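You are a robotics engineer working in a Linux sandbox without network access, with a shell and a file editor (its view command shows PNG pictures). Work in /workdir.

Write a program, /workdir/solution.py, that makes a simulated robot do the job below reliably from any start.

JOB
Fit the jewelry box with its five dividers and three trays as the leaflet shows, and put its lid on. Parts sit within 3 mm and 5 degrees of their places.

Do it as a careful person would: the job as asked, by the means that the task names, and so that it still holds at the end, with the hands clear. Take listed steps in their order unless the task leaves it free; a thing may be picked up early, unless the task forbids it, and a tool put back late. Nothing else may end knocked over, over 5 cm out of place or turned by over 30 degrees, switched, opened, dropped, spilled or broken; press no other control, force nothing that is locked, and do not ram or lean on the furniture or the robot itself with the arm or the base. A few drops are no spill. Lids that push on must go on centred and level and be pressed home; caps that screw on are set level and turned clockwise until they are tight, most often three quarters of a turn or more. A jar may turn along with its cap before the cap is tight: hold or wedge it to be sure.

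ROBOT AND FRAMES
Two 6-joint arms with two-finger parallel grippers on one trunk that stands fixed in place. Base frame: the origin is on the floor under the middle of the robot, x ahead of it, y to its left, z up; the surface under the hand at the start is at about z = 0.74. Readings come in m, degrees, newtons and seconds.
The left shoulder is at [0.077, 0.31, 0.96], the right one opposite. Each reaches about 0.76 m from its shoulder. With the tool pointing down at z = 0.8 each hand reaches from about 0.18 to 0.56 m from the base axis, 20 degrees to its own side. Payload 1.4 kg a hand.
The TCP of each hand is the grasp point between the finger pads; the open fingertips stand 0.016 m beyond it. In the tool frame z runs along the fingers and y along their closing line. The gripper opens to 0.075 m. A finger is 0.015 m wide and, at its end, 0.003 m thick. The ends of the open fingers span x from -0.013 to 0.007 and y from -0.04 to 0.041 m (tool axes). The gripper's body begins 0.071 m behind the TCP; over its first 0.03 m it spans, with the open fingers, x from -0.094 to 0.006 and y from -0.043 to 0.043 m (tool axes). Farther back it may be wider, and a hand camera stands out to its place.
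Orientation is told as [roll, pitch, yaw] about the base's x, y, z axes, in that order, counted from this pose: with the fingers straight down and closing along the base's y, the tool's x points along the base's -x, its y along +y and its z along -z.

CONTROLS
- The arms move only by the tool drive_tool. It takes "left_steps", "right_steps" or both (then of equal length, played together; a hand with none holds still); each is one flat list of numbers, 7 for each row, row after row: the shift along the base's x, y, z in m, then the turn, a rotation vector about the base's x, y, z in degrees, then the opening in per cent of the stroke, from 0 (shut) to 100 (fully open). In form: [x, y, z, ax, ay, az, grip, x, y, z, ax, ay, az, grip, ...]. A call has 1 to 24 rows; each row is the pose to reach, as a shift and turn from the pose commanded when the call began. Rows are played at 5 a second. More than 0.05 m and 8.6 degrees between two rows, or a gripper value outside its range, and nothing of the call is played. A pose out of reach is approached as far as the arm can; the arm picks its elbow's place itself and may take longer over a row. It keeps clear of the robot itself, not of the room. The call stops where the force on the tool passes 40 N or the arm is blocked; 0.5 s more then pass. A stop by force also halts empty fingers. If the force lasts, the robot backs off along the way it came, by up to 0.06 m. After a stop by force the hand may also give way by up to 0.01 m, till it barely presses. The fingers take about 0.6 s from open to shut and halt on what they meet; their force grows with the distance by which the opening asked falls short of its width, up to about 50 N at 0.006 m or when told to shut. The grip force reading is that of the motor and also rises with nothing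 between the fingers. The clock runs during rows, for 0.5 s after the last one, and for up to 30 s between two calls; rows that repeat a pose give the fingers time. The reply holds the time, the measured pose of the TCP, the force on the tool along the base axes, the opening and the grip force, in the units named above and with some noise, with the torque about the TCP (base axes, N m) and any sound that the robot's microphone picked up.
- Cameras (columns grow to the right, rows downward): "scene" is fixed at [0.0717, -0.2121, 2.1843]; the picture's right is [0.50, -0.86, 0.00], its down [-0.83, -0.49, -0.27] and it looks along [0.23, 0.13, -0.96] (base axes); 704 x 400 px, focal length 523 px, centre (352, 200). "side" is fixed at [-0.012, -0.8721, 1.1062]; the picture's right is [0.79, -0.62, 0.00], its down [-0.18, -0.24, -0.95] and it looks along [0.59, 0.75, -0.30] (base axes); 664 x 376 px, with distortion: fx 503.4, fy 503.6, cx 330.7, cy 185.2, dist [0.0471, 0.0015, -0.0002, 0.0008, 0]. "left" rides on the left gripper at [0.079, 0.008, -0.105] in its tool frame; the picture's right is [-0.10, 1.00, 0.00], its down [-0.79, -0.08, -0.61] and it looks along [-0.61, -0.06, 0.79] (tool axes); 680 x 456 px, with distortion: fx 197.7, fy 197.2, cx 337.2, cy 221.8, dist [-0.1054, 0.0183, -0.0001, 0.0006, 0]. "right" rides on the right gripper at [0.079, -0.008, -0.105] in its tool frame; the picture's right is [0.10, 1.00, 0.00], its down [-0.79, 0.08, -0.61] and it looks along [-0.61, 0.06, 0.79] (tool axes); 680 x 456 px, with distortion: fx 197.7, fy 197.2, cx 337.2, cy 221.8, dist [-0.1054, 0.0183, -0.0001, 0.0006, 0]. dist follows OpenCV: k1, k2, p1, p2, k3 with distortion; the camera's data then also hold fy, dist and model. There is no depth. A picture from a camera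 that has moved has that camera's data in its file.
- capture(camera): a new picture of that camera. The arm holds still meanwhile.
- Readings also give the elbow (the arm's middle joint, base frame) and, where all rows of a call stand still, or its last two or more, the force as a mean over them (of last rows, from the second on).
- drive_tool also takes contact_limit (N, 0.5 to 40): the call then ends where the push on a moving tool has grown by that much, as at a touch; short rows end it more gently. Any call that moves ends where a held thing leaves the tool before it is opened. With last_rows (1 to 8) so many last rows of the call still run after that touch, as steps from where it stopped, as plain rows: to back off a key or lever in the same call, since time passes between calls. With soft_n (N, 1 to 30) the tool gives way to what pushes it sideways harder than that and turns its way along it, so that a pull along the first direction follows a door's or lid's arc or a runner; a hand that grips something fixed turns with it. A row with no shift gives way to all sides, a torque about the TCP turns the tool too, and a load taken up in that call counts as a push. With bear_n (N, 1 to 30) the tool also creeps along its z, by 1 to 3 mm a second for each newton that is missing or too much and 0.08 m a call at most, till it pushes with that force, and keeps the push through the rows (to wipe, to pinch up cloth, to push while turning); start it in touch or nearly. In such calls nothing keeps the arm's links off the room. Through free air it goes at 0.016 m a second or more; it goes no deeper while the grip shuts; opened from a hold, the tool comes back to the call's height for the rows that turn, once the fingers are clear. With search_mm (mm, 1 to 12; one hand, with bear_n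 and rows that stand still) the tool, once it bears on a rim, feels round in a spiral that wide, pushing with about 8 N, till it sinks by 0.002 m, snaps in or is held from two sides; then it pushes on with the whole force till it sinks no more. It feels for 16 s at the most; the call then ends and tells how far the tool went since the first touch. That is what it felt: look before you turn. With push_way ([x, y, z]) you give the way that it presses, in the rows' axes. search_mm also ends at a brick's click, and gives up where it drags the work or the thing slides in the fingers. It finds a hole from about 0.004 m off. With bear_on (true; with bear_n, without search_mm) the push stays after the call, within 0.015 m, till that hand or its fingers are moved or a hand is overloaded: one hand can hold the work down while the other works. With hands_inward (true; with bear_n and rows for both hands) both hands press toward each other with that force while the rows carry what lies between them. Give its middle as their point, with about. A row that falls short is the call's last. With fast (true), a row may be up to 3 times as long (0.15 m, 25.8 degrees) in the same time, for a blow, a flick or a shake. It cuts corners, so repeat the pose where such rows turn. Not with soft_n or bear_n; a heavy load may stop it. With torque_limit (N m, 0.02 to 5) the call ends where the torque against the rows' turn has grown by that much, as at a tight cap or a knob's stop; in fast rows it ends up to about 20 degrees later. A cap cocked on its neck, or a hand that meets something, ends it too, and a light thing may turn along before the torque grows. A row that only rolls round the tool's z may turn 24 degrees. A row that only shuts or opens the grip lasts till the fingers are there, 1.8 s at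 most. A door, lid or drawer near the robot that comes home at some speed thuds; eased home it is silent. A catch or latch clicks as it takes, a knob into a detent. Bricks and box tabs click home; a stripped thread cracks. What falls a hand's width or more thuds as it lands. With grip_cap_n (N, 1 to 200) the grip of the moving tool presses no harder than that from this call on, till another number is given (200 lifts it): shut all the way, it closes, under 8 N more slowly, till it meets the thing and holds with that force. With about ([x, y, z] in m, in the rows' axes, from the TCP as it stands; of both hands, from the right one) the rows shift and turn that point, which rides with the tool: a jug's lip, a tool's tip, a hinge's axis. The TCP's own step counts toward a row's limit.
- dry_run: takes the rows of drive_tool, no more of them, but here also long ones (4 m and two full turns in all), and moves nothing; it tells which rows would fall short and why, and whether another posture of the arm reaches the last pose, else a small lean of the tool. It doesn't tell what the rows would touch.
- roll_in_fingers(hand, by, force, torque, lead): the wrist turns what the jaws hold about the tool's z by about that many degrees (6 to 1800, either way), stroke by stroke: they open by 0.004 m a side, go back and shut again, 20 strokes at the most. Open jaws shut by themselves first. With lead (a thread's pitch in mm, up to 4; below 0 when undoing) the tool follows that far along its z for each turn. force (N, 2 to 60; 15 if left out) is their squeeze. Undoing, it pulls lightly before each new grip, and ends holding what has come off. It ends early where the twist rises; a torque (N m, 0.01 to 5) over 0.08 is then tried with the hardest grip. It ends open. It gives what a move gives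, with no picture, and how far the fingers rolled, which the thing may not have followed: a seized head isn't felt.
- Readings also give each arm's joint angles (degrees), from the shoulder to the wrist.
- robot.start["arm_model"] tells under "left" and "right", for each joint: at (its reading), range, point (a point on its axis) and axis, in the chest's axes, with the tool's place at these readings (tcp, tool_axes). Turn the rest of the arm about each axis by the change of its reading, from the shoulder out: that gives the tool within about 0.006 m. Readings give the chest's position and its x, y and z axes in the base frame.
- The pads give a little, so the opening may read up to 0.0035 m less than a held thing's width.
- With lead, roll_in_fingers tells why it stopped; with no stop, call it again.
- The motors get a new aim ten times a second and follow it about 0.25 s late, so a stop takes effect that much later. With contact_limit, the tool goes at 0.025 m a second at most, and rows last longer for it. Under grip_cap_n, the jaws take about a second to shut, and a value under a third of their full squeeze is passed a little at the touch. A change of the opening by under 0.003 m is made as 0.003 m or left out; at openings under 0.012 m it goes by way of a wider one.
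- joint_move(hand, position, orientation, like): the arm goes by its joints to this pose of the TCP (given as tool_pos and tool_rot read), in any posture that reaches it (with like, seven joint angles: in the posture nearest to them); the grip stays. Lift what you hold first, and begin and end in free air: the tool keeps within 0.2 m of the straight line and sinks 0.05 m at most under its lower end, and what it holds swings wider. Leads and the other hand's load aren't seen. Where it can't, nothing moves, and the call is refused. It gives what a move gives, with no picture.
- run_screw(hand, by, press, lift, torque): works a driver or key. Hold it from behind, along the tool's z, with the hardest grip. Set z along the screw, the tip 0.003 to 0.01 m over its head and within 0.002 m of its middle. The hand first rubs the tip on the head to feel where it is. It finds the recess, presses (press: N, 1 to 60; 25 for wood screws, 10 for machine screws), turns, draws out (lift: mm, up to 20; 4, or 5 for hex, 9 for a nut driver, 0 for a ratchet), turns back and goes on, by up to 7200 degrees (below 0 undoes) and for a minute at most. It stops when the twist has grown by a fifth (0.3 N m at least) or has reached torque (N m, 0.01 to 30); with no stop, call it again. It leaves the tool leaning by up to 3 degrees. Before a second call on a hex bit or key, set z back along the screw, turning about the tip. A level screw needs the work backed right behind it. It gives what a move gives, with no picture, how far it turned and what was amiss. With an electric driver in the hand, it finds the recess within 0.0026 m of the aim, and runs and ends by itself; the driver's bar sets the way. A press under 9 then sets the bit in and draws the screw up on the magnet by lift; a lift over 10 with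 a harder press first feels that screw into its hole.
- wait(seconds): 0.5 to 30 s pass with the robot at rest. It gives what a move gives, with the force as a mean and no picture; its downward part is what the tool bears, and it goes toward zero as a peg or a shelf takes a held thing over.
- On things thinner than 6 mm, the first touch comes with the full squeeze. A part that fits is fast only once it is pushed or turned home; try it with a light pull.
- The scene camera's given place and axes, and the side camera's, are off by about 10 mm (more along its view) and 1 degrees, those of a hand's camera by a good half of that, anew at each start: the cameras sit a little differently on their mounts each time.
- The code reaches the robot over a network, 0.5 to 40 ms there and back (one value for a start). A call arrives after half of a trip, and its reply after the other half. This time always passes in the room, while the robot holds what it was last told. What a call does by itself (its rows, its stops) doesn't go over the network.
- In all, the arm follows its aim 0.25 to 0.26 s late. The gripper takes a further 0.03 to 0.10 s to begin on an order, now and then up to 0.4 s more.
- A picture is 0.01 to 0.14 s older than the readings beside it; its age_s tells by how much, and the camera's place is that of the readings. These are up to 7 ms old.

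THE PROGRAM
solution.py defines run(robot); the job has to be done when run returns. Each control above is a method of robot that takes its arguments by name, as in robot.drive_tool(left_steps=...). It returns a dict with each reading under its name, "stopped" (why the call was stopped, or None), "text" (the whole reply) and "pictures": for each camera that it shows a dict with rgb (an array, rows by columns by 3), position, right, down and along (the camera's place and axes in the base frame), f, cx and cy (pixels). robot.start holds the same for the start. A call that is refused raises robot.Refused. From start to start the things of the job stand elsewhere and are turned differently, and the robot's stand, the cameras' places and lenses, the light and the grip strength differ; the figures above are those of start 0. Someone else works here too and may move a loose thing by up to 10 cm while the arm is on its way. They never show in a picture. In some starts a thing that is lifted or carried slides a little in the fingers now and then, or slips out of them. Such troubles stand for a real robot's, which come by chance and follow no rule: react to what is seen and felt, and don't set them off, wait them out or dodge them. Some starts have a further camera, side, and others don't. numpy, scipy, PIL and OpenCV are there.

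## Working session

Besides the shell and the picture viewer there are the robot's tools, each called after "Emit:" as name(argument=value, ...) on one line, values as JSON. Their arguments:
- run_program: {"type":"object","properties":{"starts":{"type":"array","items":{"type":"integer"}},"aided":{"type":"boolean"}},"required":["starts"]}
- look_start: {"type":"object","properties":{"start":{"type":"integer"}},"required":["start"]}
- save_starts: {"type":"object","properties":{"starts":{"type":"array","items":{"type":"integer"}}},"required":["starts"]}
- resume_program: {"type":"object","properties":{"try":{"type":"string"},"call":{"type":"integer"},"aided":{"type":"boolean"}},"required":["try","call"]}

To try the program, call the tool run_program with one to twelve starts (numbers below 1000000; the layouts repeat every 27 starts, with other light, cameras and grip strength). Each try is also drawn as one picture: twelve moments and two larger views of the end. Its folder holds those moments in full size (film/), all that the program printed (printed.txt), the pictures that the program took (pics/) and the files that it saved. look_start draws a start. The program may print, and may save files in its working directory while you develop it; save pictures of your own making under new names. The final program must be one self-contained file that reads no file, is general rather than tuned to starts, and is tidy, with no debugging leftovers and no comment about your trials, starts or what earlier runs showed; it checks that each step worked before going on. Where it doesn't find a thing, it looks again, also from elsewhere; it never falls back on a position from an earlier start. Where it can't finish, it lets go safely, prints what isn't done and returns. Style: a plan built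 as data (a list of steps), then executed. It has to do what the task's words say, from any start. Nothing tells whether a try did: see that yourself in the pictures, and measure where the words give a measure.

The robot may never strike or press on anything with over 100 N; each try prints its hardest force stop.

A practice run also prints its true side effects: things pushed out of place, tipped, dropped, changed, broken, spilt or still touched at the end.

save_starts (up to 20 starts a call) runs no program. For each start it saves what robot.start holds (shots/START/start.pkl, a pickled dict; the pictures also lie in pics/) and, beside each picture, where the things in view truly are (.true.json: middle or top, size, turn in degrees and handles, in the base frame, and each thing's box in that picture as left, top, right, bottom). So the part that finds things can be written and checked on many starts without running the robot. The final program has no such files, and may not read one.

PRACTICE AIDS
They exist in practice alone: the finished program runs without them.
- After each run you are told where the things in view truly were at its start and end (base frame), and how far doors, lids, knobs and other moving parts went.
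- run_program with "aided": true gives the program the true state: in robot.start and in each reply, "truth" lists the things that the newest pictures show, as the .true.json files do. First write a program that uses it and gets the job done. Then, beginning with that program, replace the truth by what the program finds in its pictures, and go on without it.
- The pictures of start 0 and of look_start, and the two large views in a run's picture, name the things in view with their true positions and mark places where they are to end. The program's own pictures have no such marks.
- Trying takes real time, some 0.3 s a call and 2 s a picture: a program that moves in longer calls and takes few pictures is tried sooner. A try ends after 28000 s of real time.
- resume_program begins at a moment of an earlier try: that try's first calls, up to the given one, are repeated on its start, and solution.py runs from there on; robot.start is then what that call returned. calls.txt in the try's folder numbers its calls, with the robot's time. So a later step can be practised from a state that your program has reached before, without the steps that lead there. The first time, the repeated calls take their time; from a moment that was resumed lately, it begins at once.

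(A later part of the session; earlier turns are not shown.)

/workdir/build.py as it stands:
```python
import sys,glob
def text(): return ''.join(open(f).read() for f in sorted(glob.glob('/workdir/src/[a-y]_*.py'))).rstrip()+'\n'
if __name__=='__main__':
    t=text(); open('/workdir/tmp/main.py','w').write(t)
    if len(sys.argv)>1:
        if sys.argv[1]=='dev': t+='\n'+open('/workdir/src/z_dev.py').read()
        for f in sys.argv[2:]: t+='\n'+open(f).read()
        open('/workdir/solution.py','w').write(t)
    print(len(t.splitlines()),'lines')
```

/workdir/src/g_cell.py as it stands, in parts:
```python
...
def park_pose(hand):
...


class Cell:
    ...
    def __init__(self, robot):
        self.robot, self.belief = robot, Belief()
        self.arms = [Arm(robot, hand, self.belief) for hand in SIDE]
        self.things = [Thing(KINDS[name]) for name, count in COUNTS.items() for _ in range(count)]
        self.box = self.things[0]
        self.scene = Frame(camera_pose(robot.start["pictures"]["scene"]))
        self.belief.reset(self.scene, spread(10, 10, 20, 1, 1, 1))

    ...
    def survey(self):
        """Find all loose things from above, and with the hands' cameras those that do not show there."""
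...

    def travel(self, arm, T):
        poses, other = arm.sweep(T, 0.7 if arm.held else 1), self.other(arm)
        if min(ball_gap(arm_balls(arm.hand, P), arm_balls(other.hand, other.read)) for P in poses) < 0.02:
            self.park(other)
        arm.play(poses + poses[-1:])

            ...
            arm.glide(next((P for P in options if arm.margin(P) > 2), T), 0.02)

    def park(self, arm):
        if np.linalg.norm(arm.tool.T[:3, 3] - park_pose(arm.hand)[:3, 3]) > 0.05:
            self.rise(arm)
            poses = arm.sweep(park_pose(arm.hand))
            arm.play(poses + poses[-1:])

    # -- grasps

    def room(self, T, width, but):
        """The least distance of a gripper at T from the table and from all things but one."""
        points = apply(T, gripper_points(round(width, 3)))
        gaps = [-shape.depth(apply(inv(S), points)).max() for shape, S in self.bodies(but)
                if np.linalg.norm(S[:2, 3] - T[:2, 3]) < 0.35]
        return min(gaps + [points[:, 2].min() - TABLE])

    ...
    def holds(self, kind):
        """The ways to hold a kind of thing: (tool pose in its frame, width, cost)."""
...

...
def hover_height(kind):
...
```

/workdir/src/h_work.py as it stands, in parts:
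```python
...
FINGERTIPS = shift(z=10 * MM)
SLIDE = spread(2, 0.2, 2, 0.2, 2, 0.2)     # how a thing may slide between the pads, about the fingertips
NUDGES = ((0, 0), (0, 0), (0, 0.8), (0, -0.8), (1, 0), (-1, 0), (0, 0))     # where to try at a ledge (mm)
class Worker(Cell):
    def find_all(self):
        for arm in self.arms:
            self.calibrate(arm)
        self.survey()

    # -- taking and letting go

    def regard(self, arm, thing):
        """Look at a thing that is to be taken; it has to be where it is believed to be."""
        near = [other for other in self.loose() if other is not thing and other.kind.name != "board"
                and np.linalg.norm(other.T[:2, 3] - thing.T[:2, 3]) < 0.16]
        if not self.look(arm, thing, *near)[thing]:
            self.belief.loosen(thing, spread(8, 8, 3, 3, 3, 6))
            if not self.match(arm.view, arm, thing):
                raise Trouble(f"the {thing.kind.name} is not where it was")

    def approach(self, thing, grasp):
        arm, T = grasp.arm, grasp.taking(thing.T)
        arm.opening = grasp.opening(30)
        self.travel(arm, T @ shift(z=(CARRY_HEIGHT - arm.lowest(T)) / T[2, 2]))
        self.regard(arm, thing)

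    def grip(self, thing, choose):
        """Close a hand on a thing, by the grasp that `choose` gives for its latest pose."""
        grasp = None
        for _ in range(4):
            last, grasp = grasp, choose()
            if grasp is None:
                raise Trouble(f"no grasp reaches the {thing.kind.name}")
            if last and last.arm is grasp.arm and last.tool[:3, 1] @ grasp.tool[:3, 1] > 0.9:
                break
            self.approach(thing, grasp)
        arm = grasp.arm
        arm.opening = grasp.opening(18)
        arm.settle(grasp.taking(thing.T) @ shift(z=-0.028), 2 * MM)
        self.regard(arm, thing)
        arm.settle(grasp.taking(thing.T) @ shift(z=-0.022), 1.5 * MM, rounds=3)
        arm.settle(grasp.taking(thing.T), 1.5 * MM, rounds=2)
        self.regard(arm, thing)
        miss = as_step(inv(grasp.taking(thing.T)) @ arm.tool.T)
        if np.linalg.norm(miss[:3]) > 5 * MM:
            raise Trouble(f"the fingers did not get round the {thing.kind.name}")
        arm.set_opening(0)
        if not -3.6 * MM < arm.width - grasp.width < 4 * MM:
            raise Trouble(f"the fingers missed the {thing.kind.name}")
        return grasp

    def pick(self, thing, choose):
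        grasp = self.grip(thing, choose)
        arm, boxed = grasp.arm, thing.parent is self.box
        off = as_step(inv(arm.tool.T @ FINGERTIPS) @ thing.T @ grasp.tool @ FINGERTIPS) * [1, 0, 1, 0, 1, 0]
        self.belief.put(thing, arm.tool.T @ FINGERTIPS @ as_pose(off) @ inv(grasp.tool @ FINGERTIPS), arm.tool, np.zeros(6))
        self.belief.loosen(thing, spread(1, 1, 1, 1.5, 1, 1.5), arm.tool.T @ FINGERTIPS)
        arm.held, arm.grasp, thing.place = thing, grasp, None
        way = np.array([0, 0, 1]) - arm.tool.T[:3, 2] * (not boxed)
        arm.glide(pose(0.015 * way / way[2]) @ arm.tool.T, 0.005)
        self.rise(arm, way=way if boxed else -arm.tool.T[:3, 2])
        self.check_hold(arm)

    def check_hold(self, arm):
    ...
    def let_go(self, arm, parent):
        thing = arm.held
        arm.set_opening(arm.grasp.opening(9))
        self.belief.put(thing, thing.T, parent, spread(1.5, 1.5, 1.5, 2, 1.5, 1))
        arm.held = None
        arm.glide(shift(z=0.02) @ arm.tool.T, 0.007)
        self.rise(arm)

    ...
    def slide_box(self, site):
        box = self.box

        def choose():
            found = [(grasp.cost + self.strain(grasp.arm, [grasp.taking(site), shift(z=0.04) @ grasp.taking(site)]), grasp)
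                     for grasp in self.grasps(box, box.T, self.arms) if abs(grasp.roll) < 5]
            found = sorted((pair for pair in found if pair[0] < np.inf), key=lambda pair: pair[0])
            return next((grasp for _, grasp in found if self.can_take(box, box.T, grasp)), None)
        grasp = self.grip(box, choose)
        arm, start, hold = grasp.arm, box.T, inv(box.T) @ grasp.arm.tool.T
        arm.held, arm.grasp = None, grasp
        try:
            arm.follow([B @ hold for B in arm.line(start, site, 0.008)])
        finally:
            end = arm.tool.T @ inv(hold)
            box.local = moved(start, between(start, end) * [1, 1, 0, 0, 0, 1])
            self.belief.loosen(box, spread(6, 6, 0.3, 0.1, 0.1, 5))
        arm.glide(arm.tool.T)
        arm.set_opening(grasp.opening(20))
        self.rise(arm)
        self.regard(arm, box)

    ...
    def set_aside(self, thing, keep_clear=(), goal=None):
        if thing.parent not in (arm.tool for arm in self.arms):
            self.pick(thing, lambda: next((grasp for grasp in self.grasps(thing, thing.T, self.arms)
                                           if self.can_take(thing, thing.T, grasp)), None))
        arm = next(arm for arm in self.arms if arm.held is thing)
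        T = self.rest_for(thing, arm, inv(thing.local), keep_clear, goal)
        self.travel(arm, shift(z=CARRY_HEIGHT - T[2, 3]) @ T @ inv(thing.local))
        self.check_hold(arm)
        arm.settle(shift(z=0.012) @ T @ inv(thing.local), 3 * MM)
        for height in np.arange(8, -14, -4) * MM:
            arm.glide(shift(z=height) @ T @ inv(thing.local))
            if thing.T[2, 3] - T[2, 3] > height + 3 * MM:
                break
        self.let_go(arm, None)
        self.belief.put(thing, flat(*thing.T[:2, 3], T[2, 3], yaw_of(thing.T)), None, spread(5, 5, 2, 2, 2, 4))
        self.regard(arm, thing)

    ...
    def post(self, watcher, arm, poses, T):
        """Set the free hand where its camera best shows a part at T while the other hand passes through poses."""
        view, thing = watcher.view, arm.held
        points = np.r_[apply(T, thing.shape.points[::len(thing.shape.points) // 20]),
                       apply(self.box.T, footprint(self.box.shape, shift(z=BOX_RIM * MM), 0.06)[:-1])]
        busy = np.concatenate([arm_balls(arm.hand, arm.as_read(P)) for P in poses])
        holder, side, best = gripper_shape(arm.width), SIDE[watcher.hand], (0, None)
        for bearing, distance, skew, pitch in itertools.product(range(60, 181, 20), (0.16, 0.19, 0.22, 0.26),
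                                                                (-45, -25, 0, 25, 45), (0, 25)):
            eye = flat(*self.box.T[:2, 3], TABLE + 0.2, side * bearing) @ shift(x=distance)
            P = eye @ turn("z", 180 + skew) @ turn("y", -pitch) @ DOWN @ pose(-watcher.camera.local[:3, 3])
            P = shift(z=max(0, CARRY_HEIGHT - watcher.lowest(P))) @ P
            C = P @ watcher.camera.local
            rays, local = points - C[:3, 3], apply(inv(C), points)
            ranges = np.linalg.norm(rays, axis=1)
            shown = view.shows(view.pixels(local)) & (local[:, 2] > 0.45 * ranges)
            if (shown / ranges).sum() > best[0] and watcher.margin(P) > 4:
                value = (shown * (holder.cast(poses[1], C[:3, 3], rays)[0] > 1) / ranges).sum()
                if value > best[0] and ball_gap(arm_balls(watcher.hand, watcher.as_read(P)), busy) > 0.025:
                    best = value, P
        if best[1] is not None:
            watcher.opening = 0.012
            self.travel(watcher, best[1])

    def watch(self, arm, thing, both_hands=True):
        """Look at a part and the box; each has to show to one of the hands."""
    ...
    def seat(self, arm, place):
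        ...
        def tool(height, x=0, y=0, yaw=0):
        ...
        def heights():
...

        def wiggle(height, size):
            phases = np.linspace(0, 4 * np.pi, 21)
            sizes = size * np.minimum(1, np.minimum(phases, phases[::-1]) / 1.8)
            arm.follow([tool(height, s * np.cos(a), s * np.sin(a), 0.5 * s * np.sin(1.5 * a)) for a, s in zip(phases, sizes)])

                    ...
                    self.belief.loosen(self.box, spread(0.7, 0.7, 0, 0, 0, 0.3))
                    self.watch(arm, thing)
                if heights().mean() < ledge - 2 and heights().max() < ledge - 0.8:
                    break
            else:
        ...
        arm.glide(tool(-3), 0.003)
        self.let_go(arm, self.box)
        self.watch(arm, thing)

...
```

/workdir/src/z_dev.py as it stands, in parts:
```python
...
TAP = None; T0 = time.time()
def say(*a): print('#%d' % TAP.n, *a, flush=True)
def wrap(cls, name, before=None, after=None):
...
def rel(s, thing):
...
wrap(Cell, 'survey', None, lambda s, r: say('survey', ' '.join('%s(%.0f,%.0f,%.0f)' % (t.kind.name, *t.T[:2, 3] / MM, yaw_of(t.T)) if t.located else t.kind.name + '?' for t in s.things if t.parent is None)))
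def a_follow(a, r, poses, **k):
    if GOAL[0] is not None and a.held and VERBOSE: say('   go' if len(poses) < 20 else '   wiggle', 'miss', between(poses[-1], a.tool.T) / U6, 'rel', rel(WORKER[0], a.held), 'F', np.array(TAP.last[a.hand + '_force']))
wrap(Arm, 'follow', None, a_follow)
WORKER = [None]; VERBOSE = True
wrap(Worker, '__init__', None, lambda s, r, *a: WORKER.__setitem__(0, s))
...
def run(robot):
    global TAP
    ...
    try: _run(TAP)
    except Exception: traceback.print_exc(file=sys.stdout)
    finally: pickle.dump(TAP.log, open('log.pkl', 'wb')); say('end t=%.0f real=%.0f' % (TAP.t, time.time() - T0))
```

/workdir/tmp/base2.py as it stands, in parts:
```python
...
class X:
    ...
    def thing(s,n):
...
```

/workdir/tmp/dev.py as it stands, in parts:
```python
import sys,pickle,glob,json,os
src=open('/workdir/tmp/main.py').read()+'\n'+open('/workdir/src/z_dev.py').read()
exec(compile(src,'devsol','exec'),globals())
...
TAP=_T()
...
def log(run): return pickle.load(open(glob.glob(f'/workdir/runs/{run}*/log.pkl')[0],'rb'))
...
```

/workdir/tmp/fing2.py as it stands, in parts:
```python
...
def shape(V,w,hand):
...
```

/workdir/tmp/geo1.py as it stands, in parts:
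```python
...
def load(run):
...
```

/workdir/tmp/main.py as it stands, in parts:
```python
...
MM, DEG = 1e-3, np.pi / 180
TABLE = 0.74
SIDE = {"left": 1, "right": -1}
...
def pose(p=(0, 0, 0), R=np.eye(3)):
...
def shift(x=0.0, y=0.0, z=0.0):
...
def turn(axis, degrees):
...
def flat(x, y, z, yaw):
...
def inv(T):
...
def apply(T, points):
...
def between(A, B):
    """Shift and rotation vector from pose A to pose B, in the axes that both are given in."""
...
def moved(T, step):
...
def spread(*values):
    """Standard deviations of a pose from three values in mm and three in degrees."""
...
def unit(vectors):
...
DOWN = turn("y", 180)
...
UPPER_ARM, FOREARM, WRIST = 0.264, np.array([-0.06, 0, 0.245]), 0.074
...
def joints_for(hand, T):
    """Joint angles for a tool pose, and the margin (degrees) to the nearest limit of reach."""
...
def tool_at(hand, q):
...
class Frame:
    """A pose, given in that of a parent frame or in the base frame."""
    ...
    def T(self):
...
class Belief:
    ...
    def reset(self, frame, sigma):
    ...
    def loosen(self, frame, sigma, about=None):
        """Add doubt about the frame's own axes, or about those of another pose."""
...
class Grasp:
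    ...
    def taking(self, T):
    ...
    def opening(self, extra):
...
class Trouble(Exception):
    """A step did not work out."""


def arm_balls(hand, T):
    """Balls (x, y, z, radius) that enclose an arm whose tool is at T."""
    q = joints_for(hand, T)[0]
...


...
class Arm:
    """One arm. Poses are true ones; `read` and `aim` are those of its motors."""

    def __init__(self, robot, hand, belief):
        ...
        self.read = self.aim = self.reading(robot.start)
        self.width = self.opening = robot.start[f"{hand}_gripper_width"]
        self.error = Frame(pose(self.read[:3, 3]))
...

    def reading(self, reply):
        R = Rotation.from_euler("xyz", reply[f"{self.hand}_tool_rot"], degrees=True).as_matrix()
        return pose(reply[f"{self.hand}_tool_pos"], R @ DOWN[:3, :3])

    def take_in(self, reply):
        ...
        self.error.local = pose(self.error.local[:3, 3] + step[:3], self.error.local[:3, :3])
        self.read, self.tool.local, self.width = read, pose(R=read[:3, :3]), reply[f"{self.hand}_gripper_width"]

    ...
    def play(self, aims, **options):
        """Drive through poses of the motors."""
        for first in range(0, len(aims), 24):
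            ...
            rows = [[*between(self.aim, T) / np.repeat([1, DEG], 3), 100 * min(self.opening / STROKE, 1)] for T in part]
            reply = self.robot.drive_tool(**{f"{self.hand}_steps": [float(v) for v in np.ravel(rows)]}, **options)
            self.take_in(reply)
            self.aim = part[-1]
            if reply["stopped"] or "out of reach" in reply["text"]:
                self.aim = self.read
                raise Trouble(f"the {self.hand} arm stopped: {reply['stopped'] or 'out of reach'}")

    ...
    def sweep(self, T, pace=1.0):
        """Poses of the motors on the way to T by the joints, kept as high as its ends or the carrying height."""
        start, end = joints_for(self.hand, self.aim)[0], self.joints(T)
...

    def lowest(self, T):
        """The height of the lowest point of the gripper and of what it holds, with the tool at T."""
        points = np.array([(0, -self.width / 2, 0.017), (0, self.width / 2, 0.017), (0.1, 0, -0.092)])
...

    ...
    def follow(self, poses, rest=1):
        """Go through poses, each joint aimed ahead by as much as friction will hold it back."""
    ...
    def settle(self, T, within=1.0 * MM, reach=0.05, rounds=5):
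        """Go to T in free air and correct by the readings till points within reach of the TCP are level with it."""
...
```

```bash
cd /workdir
cat > src/f_arm.py <<'EOF'
# ---------------------------------------------------------------- the arms

STROKE = 0.075
CARRY_HEIGHT = TABLE + 0.085
UP = np.array([0, 0, 1.0])
STEERING = np.array([0.35] * 5 + [0.7])     # the share of a miss that one step makes up; more makes soft joints hunt
PRESS = 2.5 * MM                            # a tool that falls this far behind its aim is held up
ARMS_APART = 0.055
GRIPPER_BALLS = MM * np.array([(-44, 0, -190, 45), (-44, 0, -130, 50), (-50, 0, -85, 62), (-5, 0, -85, 50),
                               (40, 0, -120, 30), (82, 0, -112, 32), (-15, 0, -40, 42), (-3, 0, 0, 22)])


class Trouble(Exception):
    """A step did not work out."""


def arm_balls(hand, T):
    """Balls (x, y, z, radius) that enclose an arm whose tool is at T."""
    q = joints_for(hand, T)[0]
    shoulder = shift(0.06, 0.3 * SIDE[hand], 0.96) @ turn("z", -SIDE[hand] * q[0]) @ shift(x=0.02) @ turn("y", q[1])
    forearm = shoulder @ shift(z=UPPER_ARM) @ turn("y", q[2])
    centres = apply(forearm, np.linspace([-0.03, 0, 0], FOREARM, 6))
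    return np.r_[np.c_[centres, np.full(6, 0.05)], np.c_[apply(T, GRIPPER_BALLS[:, :3]), GRIPPER_BALLS[:, 3]]]


def ball_gap(a, b):
    return (np.linalg.norm(a[:, None, :3] - b[:, :3], axis=2) - a[:, None, 3] - b[:, 3]).min()


def trunk_gap(T):
    """How far a gripper at T keeps ahead of the robot's trunk, or above it."""
    x, _, z = apply(T, GRIPPER_BALLS[:, :3]).T - GRIPPER_BALLS[:, 3]
    return np.maximum(x - 0.145, z - 0.93).min()


def line(A, B, step):
    """Poses on the straight way from A to B."""
    way = between(A, B)
    count = int(max(np.linalg.norm(way[:3]) / step, np.linalg.norm(way[3:]) / (4 * DEG))) + 1
    return [moved(A, way * k / count) for k in range(1, count + 1)]


class Arm:
    """One arm. Poses are true ones; `read` and `aim` are those of its motors."""

    def __init__(self, robot, hand, belief):
        self.robot, self.hand, self.belief = robot, hand, belief
        self.read = self.aim = self.reading(robot.start)
        self.width = self.opening = robot.start[f"{hand}_gripper_width"]
        self.error = Frame(pose(self.read[:3, 3]))
        self.tool = Frame(pose(R=self.read[:3, :3]), self.error)
        self.camera = Frame(parent=self.tool)
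        self.trail = np.zeros(3)    # how far the tool falls behind its aim in free air
        self.held = self.grasp = self.view = self.white = None
        belief.reset(self.error, spread(5, 5, 3, 2.2, 2.2, 3))

    def reading(self, reply):
        R = Rotation.from_euler("xyz", reply[f"{self.hand}_tool_rot"], degrees=True).as_matrix()
        return pose(reply[f"{self.hand}_tool_pos"], R @ DOWN[:3, :3])

    def take_in(self, reply):
        read = self.reading(reply)
        step = between(self.read, read)
        way = np.linalg.norm(step[:3]) / 0.2 + np.linalg.norm(step[3:]) / (80 * DEG)
        self.belief.loosen(self.error, spread(2, 2, 1.5, 0.5, 0.5, 0.4) * np.sqrt(min(way, 2) + 0.01))
        self.error.local = pose(self.error.local[:3, 3] + step[:3], self.error.local[:3, :3])
        self.read, self.tool.local, self.width = read, pose(R=read[:3, :3]), reply[f"{self.hand}_gripper_width"]

    def as_read(self, T):
        return pose(T[:3, 3] - self.error.local[:3, 3] + self.read[:3, 3], self.error.local[:3, :3].T @ T[:3, :3])

    def margin(self, *poses):
        """How far the worst of some poses is from the limits of reach, in degrees."""
        return min(min(joints_for(self.hand, T)[1], trunk_gap(T) / MM) for T in map(self.as_read, poses))

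    def balls(self, T):
        return arm_balls(self.hand, self.as_read(T))

    def lowest(self, T):
        """The height of the lowest point of the gripper and of what it holds, with the tool at T."""
        points = np.array([(0, -self.width / 2, 0.017), (0, self.width / 2, 0.017), (0.1, 0, -0.092)])
        if self.held:
            points = np.r_[points, apply(self.held.local, self.held.shape.corners)]
        return apply(T, points)[:, 2].min()

    def lag(self):
        return self.aim[:3, 3] - self.read[:3, 3]

    def play(self, aims, **options):
        """Drive through poses of the motors."""
        for first in range(0, len(aims), 24):
            part = aims[first:first + 24]
            rows = [[*between(self.aim, T) / np.repeat([1, DEG], 3), 100 * min(self.opening / STROKE, 1)] for T in part]
            reply = self.robot.drive_tool(**{f"{self.hand}_steps": [float(v) for v in np.ravel(rows)]}, **options)
            self.take_in(reply)
            self.aim = part[-1]
            if reply["stopped"] or "out of reach" in reply["text"]:
                self.aim = self.read
                raise Trouble(f"the {self.hand} arm stopped: {reply['stopped'] or 'out of reach'}")

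    def set_opening(self, opening, **options):
        self.opening = opening
        self.play([self.aim] * 3, **options)

    def sweep(self, T, pace=1.0):
        """Poses of the motors on the way to T by the joints, kept as high as its ends or the carrying height."""
        start, end = (joints_for(self.hand, P)[0] for P in (self.aim, self.as_read(T)))
        fine = [tool_at(self.hand, q) for q in np.linspace(start, end, 12)]
        steps = np.array([between(a, b) for a, b in zip(fine, fine[1:])]).reshape(-1, 2, 3)
        rows = 11 * (np.linalg.norm(steps, axis=2) / [0.04, 0.13]).max()
        times = np.linspace(0, 1, int(1.35 * rows / pace) + 3)[1:]
        times = times - 0.3 * np.sin(2 * np.pi * times) / (2 * np.pi)
        poses = [tool_at(self.hand, start + t * (end - start)) for t in times]
        floor = min(CARRY_HEIGHT, self.lowest(self.aim), self.lowest(poses[-1]))
        return [shift(z=max(0, floor - self.lowest(P))) @ P for P in poses]

    def glide(self, T, step=0.008):
        """Go straight to T through free air."""
        self.play(line(self.aim, self.as_read(T), step))
        self.trail = self.lag()

    def draw(self, way, step):
        """Shift the aim, keeping the corrections that it holds."""
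        self.play(line(self.aim, pose(way) @ self.aim, step))

    def lower(self, T, way=-UP, step=1.5 * MM, within=1.0, patience=2):
        """Feed the tool along a way till it is level with T, steering toward T; False if it is held up.

        Joints that keep moving one way follow small corrections best, so the feed slows but never stops.
        """
        for _ in range(60):
            miss = between(self.tool.T, T)
            ahead, pressed = miss[:3] @ way, (self.lag() - self.trail) @ way
            patience -= pressed > PRESS
            if ahead < 0.5 * MM or patience < 0:
                break
            if pressed < 0.4 * PRESS:
                self.trail += 0.3 * pressed * way
            miss[:3] -= ahead * way
            astray = np.linalg.norm(miss[:3]) + 0.05 * abs(miss[5]) > within
            advance = 0.3 * MM if pressed > PRESS else min(step * (0.4 if astray else 1), ahead + 0.3 * MM)
            self.play([moved(self.aim, STEERING * miss + np.r_[advance * way, 0, 0, 0])])
        return ahead < 0.5 * MM

    def wiggle(self, size, turns=2):
        """Let the aim circle round where it is, rocking a little."""
        phases = np.linspace(0, 2 * np.pi * turns, 10 * turns + 1)[1:]
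        sizes = size * np.minimum(1, np.minimum(phases, phases[-1] - phases) / 1.8)
        self.play([moved(self.aim, s * np.array([np.cos(a), np.sin(a), 0, 0, 0, 7 * np.sin(1.5 * a)]))
                   for a, s in zip(phases, sizes)])


EOF
python - <<'EOF'
import re
p='/workdir/src/g_cell.py'; s=open(p).read()
s=s.replace("spread(10, 10, 20, 1, 1, 1))","spread(10, 10, 20, 1.2, 1.2, 1.2))")
old=s[s.index("    def travel(self, arm, T):"):s.index("    # -- grasps")]
new='''    def clearance(self, arm, aims):
        other = self.other(arm)
        return min(ball_gap(arm_balls(arm.hand, P), other.balls(other.tool.T)) for P in aims)

    def travel(self, arm, T):
        """Go to T at the carrying height; the other arm makes way."""
        self.rise(arm)
        aims = arm.sweep(T, 0.7 if arm.held else 1)
        if self.clearance(arm, aims) < ARMS_APART - 0.005:
            self.park(self.other(arm))
        arm.play(aims)

    def rise(self, arm, height=CARRY_HEIGHT, way=UP):
        """Raise the hand and what it holds above a height, drawing it in where the reach asks for that."""
        up = height - arm.lowest(arm.tool.T)
        if up > 8 * MM:
            lift = way / way[2] * up
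            inward = unit([0.06, 0.3 * SIDE[arm.hand], 0] - arm.tool.T[:3, 3] * [1, 1, 0])
            options = [lift + inward * back for back in np.arange(0, 0.12, 0.005)]
            lift = next((option for option in options if arm.margin(pose(option) @ arm.tool.T) > 2), lift)
            arm.draw(lift - UP * arm.lag()[2], 0.02)

    def park(self, arm):
        if np.linalg.norm(arm.tool.T[:3, 3] - park_pose(arm.hand)[:3, 3]) > 0.05:
            self.rise(arm)
            arm.play(arm.sweep(park_pose(arm.hand)))

'''
s=s.replace(old,new); open(p,'w').write(s)

p='/workdir/src/h_work.py'; s=open(p).read()
old=s[s.index("        arm.opening = grasp.opening(18)"):s.index("        self.regard(arm, thing)\n        miss = as_step")]
new='''        arm.opening = grasp.opening(18)
        arm.glide(grasp.taking(thing.T) @ shift(z=-0.032), 0.012)
        self.regard(arm, thing)
        arm.lower(grasp.taking(thing.T), grasp.taking(thing.T)[:3, 2], 5 * MM, within=4 * MM)
'''
s=s.replace(old,new)
s=s.replace('''        way = np.array([0, 0, 1]) - arm.tool.T[:3, 2] * (not boxed)
        arm.glide(pose(0.015 * way / way[2]) @ arm.tool.T, 0.005)
''','''        way = UP - arm.tool.T[:3, 2] * (not boxed)
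        arm.draw(0.018 * way / way[2], 0.005)
''')
s=s.replace("        arm.glide(shift(z=0.02) @ arm.tool.T, 0.007)\n","        arm.draw(0.025 * UP, 0.007)\n")
s=s.replace("            arm.follow([B @ hold for B in arm.line(start, site, 0.008)])\n","            arm.play([arm.as_read(B @ hold) for B in line(start, site, 0.008)])\n")
s=s.replace('''        self.survey()

    # -- taking''','''        self.survey()
        self.inspect_box()

    def inspect_box(self):
        """A close look at the box, which also tells how far the scene camera is off."""
        if not self.box.located:
            raise Trouble("the box was not found")
        x, y = self.box.T[:2, 3]
        for arm in self.arms:
            self.travel(arm, flat(min(x - 0.06, 0.42), y + 0.06 * SIDE[arm.hand], 0.92, 0) @ turn("y", -10) @ DOWN)
            self.regard(arm, self.box)

    # -- taking''')
old=s[s.index("        arm.settle(shift(z=0.012) @ T"):s.index("        self.let_go(arm, None)")]
new='''        arm.glide(shift(z=0.02) @ T @ inv(thing.local))
        arm.lower(shift(z=-0.012) @ T @ inv(thing.local), step=3 * MM, patience=1)
'''
s=s.replace(old,new)
s=s.replace("busy = np.concatenate([arm_balls(arm.hand, arm.as_read(P)) for P in poses])","busy = np.concatenate([arm.balls(P) for P in poses])")
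s=s.replace("range(60, 181, 20), (0.16, 0.19, 0.22, 0.26),","range(60, 161, 20), (0.18, 0.21, 0.24, 0.28),")
s=s.replace('''                if value > best[0] and ball_gap(arm_balls(watcher.hand, watcher.as_read(P)), busy) > 0.025:
                    best = value, P
        if best[1] is not None:
            watcher.opening = 0.012
            self.travel(watcher, best[1])
''','''                if (value > best[0] and ball_gap(watcher.balls(P), busy) > ARMS_APART + 0.01
                        and self.clearance(watcher, watcher.sweep(P)) > ARMS_APART):
                    best = value, P
        if best[1] is not None:
            watcher.opening = 0.012
            self.travel(watcher, best[1])
''')
old=s[s.index("        def wiggle(height, size):"):s.index("        self.let_go(arm, self.box)")]
new='''        def passed(ledge, look):
            if look:
                self.belief.loosen(thing, SLIDE / 3, arm.tool.T @ FINGERTIPS)
                self.belief.loosen(self.box, spread(0.7, 0.7, 0, 0, 0, 0.3))
                self.watch(arm, thing)
            return heights().mean() < ledge - 2 and heights().max() < ledge - 0.8

        rim, hover = thing.kind.ledges[0], hover_height(thing.kind) / MM
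        self.travel(arm, tool(hover))
        self.check_hold(arm)
        self.post(self.other(arm), arm, [tool(hover), tool(rim), tool(0)], tool(rim) @ thing.local)
        self.watch(arm, thing)
        for ledge in thing.kind.ledges:
            for attempt, nudge in enumerate(NUDGES):
                if attempt:
                    arm.draw(min(hover - ledge, 22) * MM * UP, 0.008)
                if attempt or ledge == rim:
                    arm.glide(tool(ledge + 14, *nudge), 0.003)
                    arm.lower(tool(ledge + 5, *nudge))
                    self.watch(arm, thing)
                else:
                    arm.lower(tool(ledge + 3), step=5 * MM)
                free = arm.lower(tool(ledge - 4, *nudge), within=0.8 * MM, patience=4)
                if passed(ledge, ledge == rim or not free):
                    break
                arm.lower(tool(ledge - 4, *nudge), patience=3)
                arm.wiggle(3 * MM)
                if passed(ledge, arm.lower(tool(ledge - 4, *nudge))):
                    break
            else:
                raise Trouble(f"the {thing.kind.name} does not go in")
        arm.lower(tool(3), step=5 * MM)
        arm.lower(tool(-3), patience=0)
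'''
s=s.replace(old,new)
open(p,'w').write(s)

p='/workdir/src/z_dev.py'; s=open(p).read()
old=s[s.index("def a_follow"):s.index("WORKER = [None]")]
new='''TRACE = []
def a_play(a, r, aims, **k):
    if GOAL[0] is not None and a.held: d = rel(WORKER[0], a.held); TRACE.append('%.1f,%.1f,%.1f|%.1f p%.1f' % (d[0], d[1], d[2], d[5], (a.trail - a.lag())[2] / MM))
wrap(Arm, 'play', None, a_play)
def a_lower(a, r, *x, **k):
    if GOAL[0] is not None and a.held and (VERBOSE or not r): say('   lower', r, len(TRACE), ' ; '.join(TRACE[-(8 if VERBOSE else 2):]), 'F', np.array(TAP.last.get(a.hand + '_force', 0)))
    TRACE.clear()
wrap(Arm, 'lower', None, a_lower)
wrap(Arm, 'wiggle', lambda *a: say('   wiggle'))
'''
s=s.replace(old,new); open(p,'w').write(s)
EOF
python build.py dev; cat > tmp/t_body2.py <<'EOF'
from dev import *
O=pickle.load(open('runs/013_start11/meet.pkl','rb'))
g=np.array([trunk_gap(P) for P,t in O])*1000; bad=np.array(['short' in t for P,t in O]); print(np.sort(g[bad])[-8:], (g[~bad]<0).mean(), trunk_gap(park_pose('left')))
EOF
python tmp/t_body2.py
```

```text
1556 lines
[-4.2 -2.5 -2.5 -2.4 -0.7  2.9  5.  31.8] 0.17863105175292154 0.06035421222931345
```

```bash
cd /workdir; sed -i 's/x - 0.145, z - 0.93/x - 0.15, z - 0.93/' src/f_arm.py; sed -i 's/^WORKER = \[None\]; VERBOSE = True/WORKER = [None]; VERBOSE = True/' src/z_dev.py; python - <<'EOF'
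p='/workdir/src/z_dev.py'; s=open(p).read()
s=s.replace("def say(*a): print('#%d' % TAP.n, *a, flush=True)","""OUT = []
def say(*a):
    OUT.append(' '.join(['#%d' % TAP.n] + [str(x) for x in a]))
    if TAP.__class__.__name__ != 'Tap': __builtins__['print'](OUT[-1]) if isinstance(__builtins__, dict) else __builtins__.print(OUT[-1])
    else: open('say.txt', 'a').write(OUT[-1] + '\\n')
_print = print
def print(*a, **k):
    if TAP.__class__.__name__ == 'Tap': say('PRINT', *a); _print('#%d' % TAP.n, *a, **k)
    else: _print(*a, **k)""")
s=s.replace("say('end t=%.0f real=%.0f'","print('end t=%.0f real=%.0f'")
s=s.replace("except Exception: traceback.print_exc(file=sys.stdout)","except Exception: print(traceback.format_exc())")
open(p,'w').write(s)
EOF
python build.py dev
```

```text
1564 lines
```

Emit:
run_program(starts=[0], aided=true)

```text
start 0: the program ran to its end; ended at 196 s after 120 calls; force stops 0; side effects: none; picture: runs/014_start0/film.png
truly, at the start (base frame, m): jewelry box middle [0.486, -0.009, 0.771], turned -102.0 degrees; long divider middle [0.557, 0.311, 0.763], turned -97.0 degrees; long divider middle [0.604, 0.306, 0.763], turned -97.0 degrees; short divider middle [0.414, 0.328, 0.763], turned -97.0 degrees; short divider middle [0.461, 0.322, 0.763], turned -97.0 degrees; short divider middle [0.509, 0.317, 0.763], turned -97.0 degrees; red-lined tray middle [0.432, -0.477, 0.756], turned -172.0 degrees; green-lined tray middle [0.54, -0.197, 0.758], turned -105.0 degrees; blue-lined tray middle [0.392, -0.286, 0.758], turned -50.0 degrees; jewelry box lid middle [0.648, -0.368, 0.766], turned 12.0 degrees; tray board middle [0.52, -0.313, 0.744], turned -87.0 degrees; divider board middle [0.533, 0.314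, 0.749], turned -97.0 degrees
truly, at the end (base frame, m): jewelry box middle [0.431, 0.02, 0.771], turned -89.0 degrees; long divider middle [0.451, 0.02, 0.781], turned 91.0 degrees; long divider middle [0.605, 0.306, 0.763], turned -97.0 degrees; short divider middle [0.414, 0.328, 0.763], turned -97.0 degrees; short divider middle [0.462, 0.322, 0.763], turned -97.0 degrees; short divider middle [0.509, 0.317, 0.763], turned -97.0 degrees; red-lined tray middle [0.432, -0.477, 0.756], turned -172.0 degrees; green-lined tray middle [0.54, -0.197, 0.758], turned -105.0 degrees; blue-lined tray middle [0.392, -0.286, 0.758], turned -50.0 degrees; jewelry box lid middle [0.648, -0.368, 0.766], turned 12.0 degrees; tray board middle [0.52, -0.313, 0.744], turned -87.0 degrees; divider board middle [0.533, 0.314, 0.749], turned -97.0 degrees
#85 fit the far long divider: the long does not sit in its place
#104 fit the far long divider: the fingers missed the long
#118 fit the far long divider: the fingers did not get round the long
#120 not done: fit the far long divider; fit the near long divider; fit the right short divider; fit the middle short divider; fit the left short divider; put the red tray on the left; put the green tray in the middle; put the blue tray on the right; put the lid on
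#120 end t=196 real=207
```

```bash
cd /workdir; cut -c1-330 runs/014_start0/say.txt | head -60
```

```text
#3 survey box(438,-12,-101) board(478,305,84) board(478,-315,95) long(548,293,85) long(503,305,84) short(360,315,85) short(408,313,85) short(455,308,85) red(398,-485,8) green(498,-200,76) blue(353,-292,131) lid(605,-370,14)
#5 look L box:0.84/470/s8
#8 look R box:0.97/482/s6
#8 slide [484.1 -12.5] -104 -> [420.  20.] -90
#8 approach box left pitch 10 roll 0 w 10.3 cost 0.0 [484.1 -12.5 740.1] -104
#12 look L box:0.78/399/s2
#14 look L box:0.85/318/s14
#23 look L box:0.79/278/s1
#24 gripped w 10.7 miss [0.3 0.2 1.7 0.  0.2 0.3] err [-0.4 10.  -5.4  2.   1.6  0.4]
#29 look L box:0.91/340/s1
#29 box at [429.3  15.9 740.2] -91
#29 ==== put_in ('long', 0, 20.5, 0) t=59 real=62
#29 approach long left pitch 0 roll 0 w 5.6 cost 0.0 [549.9 305.4 749. ] 84
#32 look L long:0.94/131/s9 long:0.97/119/s14 short:0.95/167/s7 short:0.89/216/s1 short:0.94/143/s1
#34 look L long:0.94/132/s7 long:1.00/160/s1 short:0.93/167/s1 short:0.94/160/s0 short:0.98/167/s0
#42 look L long:0.87/191/s1 long:1.00/150/s0 short:0.95/171/s0 short:0.91/175/s0 short:1.00/105/s1
#43 gripped w 5.2 miss [-0.3 -0.8  1.   0.3 -0.1  0.3] err [-1.4  3.1 -2.9 -0.8  1.2  2. ]
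#46 look L long:0.99/99/s0
#46 hold [ 0.  -0.2 -0.6 -0.7  0.6 -0.3] w 5.2
#49 look L long:0.93/117/s0
#49 hold [ 0.1 -0.2 -0.1 -0.7  1.2 -0.3] w 5.2
#51 look L long:0.97/119/s0 box:0.87/317/s6 rel [-4.5 -1.8 75.7 -0.7  3.6 -0.2]
#52 look R box:0.96/395/s2 long:0.96/152/s1 rel [-4.1 -1.7 76.4 -0.6  2.6 -0.1]
#60    lower False 9 -2.9,-3.2,64.5|-0.2 p-6.6 ; -0.7,-0.6,65.6|-0.1 p2.5 ; 0.4,0.3,65.2|0.0 p3.6 ; -0.3,-0.1,64.2|-0.0 p2.9 ; -0.6,-0.7,61.5|0.0 p0.5 ; -0.4,-0.6,60.2|-0.1 p0.5 ; -0.1,-0.4,60.1|-0.1 p1.8 ; 0.5,0.3,59.6|-0.1 p2.7 F [-0.2  0.6 -0.4]
#61 look L long:0.97/117/s0 box:0.88/320/s4 rel [ 2.  -0.9 59.6  0.2 -0.1 -0.1]
#62 look R box:0.96/387/s1 long:0.96/158/s1 rel [ 2.2 -0.7 59.5  0.1 -0.1 -0. ]
#69    lower False 7 1.3,0.2,59.3|0.1 p2.8 ; 3.4,3.2,60.9|0.1 p4.7 ; 1.8,1.6,60.2|0.2 p4.3 ; -0.6,-1.2,57.1|0.2 p1.5 ; -0.5,-1.2,56.7|0.2 p1.7 ; -0.1,-1.2,56.7|0.1 p2.3 ; -0.5,-1.0,56.4|0.1 p2.6 F [-1.  -0.2  0.2]
#70 look L long:0.97/117/s0 box:0.87/315/s1 rel [-0.  -1.4 56.2 -0.4  0.3  0. ]
#71 look R box:0.95/388/s2 long:0.94/135/s0 rel [-0.1 -1.4 56.2 -0.4  0.2  0. ]
#76    lower True 5 -0.1,-1.1,56.2|0.0 p2.9 ; -0.2,-0.5,54.2|-0.2 p1.2 ; -0.6,0.4,53.5|-0.1 p2.0 ; -0.6,0.1,51.7|-0.1 p1.7 ; 0.7,-0.7,49.3|-0.3 p0.8 F [ 1.8 -1.5 -0.5]
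#76    wiggle
#79    lower False 3 4.2,2.3,51.7|-0.2 p3.1 ; 4.2,2.2,53.3|-0.1 p5.1 ; 1.8,0.4,51.9|-0.1 p4.0 F [0.  0.2 2.3]
#81    lower False 2 1.6,-0.1,52.4|-0.1 p4.8 ; 1.0,-0.3,51.9|-0.0 p4.6 F [-2.7  2.1  0.2]
#81    lower False 0  F [-2.7  2.1  0.2]
#84 look L box:0.84/314/s1 long:0.58/206/s5 rel [ 0.8 -0.  51.1 -4.1 -0.6 -0.6]
#85 look R box:0.95/415/s4 long:X0.14/114/s0 rel [ 0.8 -0.1 51.1 -4.1 -0.6 -0.6]
#85 PRINT fit the far long divider: the long does not sit in its place
#89 survey box(427,25,-90) board(530,317,83) board(513,-310,93) long(603,311,83) short(410,331,83) short(457,326,83) short(505,318,83) red(426,-478,6) green(535,-195,75) blue(387,-283,130) lid(640,-368,12)
#89 ==== put_in ('long', 0, 20.5, 0) t=137 real=164
#89 approach long left pitch 5 roll -3 w 5.6 cost 0.4 [447.5  24.2 799.1] -90
#92 look L long:0.71/216/s2 box:0.89/298/s12
#94 look L long:0.56/212/s3 box:0.89/328/s4
#103 look L long:0.71/195/s3 box:0.85/294/s7
#104 PRINT fit the far long divider: the fingers missed the long
#109 survey box(427,21,-91) board(530,316,83) board(513,-312,93) long(603,310,83) short(409,328,83) short(457,323,83) short(506,319,83) red(427,-480,6) green(535,-197,75) blue(388,-285,130) lid(640,-370,12)
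#109 ==== put_in ('long', 0, 20.5, 0) t=169 real=192
#109 approach long left pitch 5 roll -3 w 5.6 cost 0.4 [447.7  21.  794.5] -92
#112 look L long:0.64/215/s1 box:0.86/314/s23
#114 look L long:0.68/131/s13 box:0.81/320/s6
#118 look L long:0.66/131/s8 box:0.79/322/s10
#118 PRINT fit the far long divider: the fingers did not get round the long
#120 PRINT not done: fit the far long divider; fit the near long divider; fit the right short divider; fit the middle short divider; fit the left short divider; put the red tray on the left; put the green tray in the middle; put the blue tray on the right; put the lid on
#120 PRINT end t=196 real=207
```

```bash
cd /workdir; cat > tmp/t_f.py <<'EOF'
from dev import *
for run in ('011_start11','010_start3'):
  L=log(run)
  for h in SIDE:
    F=np.array([r[h+'_force'] for n,k,r in L if h+'_steps' in k and len(k[h+'_steps'])<=28]); print(run,h,F.mean(0),F.std(0),np.percentile(F[:,2],[0,2,50,98,100]))
L=log('014')
for n in range(14,24): r=L[n-1][2]; print(n,r.get('left_force'),r.get('left_torque'))
for n in range(53,83): r=L[n-1][2]; print(n,r.get('left_force'),r.get('left_torque'),r.get('left_tool_pos'))
EOF
python tmp/t_f.py
```

```text
Traceback (most recent call last):
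  File "/workdir/tmp/t_f.py", line 3, in <module>
    L=log(run)
  File "/workdir/tmp/dev.py", line 12, in log
    def log(run): return pickle.load(open(glob.glob(f'/workdir/runs/{run}*/log.pkl')[0],'rb'))
                                          ~~~~~~~~~~~~~~~~~~~~~~~~~~~~~~~~~~~~~~~~~~^^^
IndexError: list index out of range
```

```bash
cd /workdir; cat > tmp/t_f.py <<'EOF'
from dev import *
O=pickle.load(open('runs/009_start0/servo.pkl','rb')); F=np.array([o[3] for o in O]); print(F.mean(0),F.std(0),np.percentile(F[:,2],[0,2,50,98,100]))
L=log('014')
for n in list(range(14,24))+list(range(35,42))+list(range(53,83)): r=L[n-1][2]; print(n,r.get('left_force'),r.get('left_torque'),r.get('left_tool_pos'))
EOF
python tmp/t_f.py
```

```text
[-0.3  0.2 -0.2] [2.2 1.9 0.6] [-2.1 -1.3 -0.2  1.   1.8]
14 None None None
15 [-0.9, 0.7, 0.3] [0.08, 0.0, -0.01] [0.4247, 0.0061, 0.8334]
16 [-2.2, 0.7, 1.2] [0.03, 0.0, 0.0] [0.4245, 0.0048, 0.8276]
17 [-0.4, 0.6, 1.0] [0.03, 0.02, 0.04] [0.4243, 0.0035, 0.8243]
18 [-0.6, 0.9, 1.3] [0.0, -0.02, 0.06] [0.4239, 0.0017, 0.8194]
19 [-0.3, -0.1, 0.5] [0.01, 0.0, -0.02] [0.4239, 0.0008, 0.8144]
20 [0.1, -0.3, 0.4] [0.04, 0.0, 0.03] [0.4238, 0.0001, 0.8092]
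21 [0.6, 0.4, 1.4] [0.01, -0.01, 0.03] [0.4234, -0.0003, 0.8047]
22 [-1.7, 2.5, 0.0] [0.0, 0.0, 0.01] [0.4229, -0.0011, 0.8025]
23 None None None
35 [0.4, -0.3, 0.4] [-0.01, 0.02, 0.04] [0.5531, 0.3041, 0.8075]
36 [-0.1, -1.0, 0.0] [-0.06, -0.01, 0.01] [0.5538, 0.3042, 0.802]
37 [-0.6, 1.1, 1.4] [0.0, 0.01, 0.01] [0.5544, 0.3041, 0.7984]
38 [0.0, 0.1, 1.3] [0.0, 0.03, 0.02] [0.5549, 0.3044, 0.7932]
39 [-0.2, -0.2, 1.5] [-0.01, 0.04, 0.04] [0.5556, 0.3052, 0.7887]
40 [0.3, 0.9, 1.1] [0.0, -0.04, 0.03] [0.5546, 0.3048, 0.7834]
41 [-0.3, 0.3, 0.5] [0.01, 0.03, 0.0] [0.5543, 0.3052, 0.777]
53 [3.3, -3.2, -0.9] [0.01, 0.02, 0.0] [0.4481, 0.0169, 0.8419]
54 [1.2, -1.7, 0.5] [0.02, 0.03, -0.04] [0.4505, 0.015, 0.8429]
55 [1.4, -1.6, 0.1] [0.02, 0.0, -0.02] [0.4513, 0.014, 0.8425]
56 [1.5, -2.0, -0.1] [0.04, -0.02, -0.02] [0.451, 0.0147, 0.8415]
57 [3.2, -3.4, -0.7] [0.06, 0.02, -0.01] [0.4503, 0.015, 0.8388]
58 [1.0, -1.2, -0.5] [0.05, -0.01, -0.01] [0.4504, 0.0149, 0.8375]
59 [-1.1, 0.5, 0.4] [0.04, 0.0, 0.01] [0.4506, 0.0146, 0.8374]
60 [-0.2, 0.6, -0.4] [0.0, 0.01, -0.01] [0.4512, 0.014, 0.8369]
61 None None None
62 None None None
63 [0.9, 0.3, 0.1] [0.06, 0.07, 0.01] [0.4521, 0.0149, 0.8367]
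64 [-3.6, 2.0, -1.1] [0.0, -0.02, 0.02] [0.4549, 0.0129, 0.8383]
65 [0.7, -1.1, 0.7] [0.03, 0.0, 0.03] [0.4535, 0.0145, 0.8376]
66 [1.0, -2.4, 0.4] [0.0, -0.01, 0.03] [0.4509, 0.0167, 0.8345]
67 [2.4, -1.6, 0.5] [0.04, -0.01, 0.02] [0.4509, 0.0166, 0.8341]
68 [1.7, -0.9, 0.1] [0.04, -0.01, 0.05] [0.4509, 0.0162, 0.8341]
69 [-1.0, -0.2, 0.2] [0.06, -0.01, -0.01] [0.4512, 0.0166, 0.8338]
70 None None None
71 None None None
72 [-0.6, -0.3, 0.4] [0.01, 0.02, 0.03] [0.4514, 0.0166, 0.8338]
73 [2.8, -2.1, -0.7] [0.04, 0.01, 0.03] [0.452, 0.0167, 0.8318]
74 [2.0, -2.2, 0.8] [0.03, 0.0, 0.05] [0.4528, 0.0172, 0.8311]
75 [0.6, -0.6, -1.5] [0.01, -0.02, 0.04] [0.4525, 0.0172, 0.8293]
76 [1.8, -1.5, -0.5] [-0.01, 0.03, -0.04] [0.4517, 0.0159, 0.8269]
77 [-0.4, 0.2, 3.6] [-0.26, -0.02, 0.0] [0.4543, 0.0127, 0.8292]
78 [-2.6, 2.4, -0.8] [-0.03, -0.03, 0.02] [0.4543, 0.0126, 0.8309]
79 [0.0, 0.2, 2.3] [-0.23, 0.01, -0.02] [0.4526, 0.0149, 0.8295]
80 [-3.7, 2.0, -0.9] [-0.02, 0.01, 0.03] [0.4522, 0.0151, 0.83]
81 [-2.7, 2.1, 0.2] [-0.03, 0.03, 0.03] [0.4521, 0.0156, 0.8295]
82 [-2.0, 2.5, 0.3] [0.01, 0.0, -0.02] [0.4523, 0.0163, 0.8292]
```

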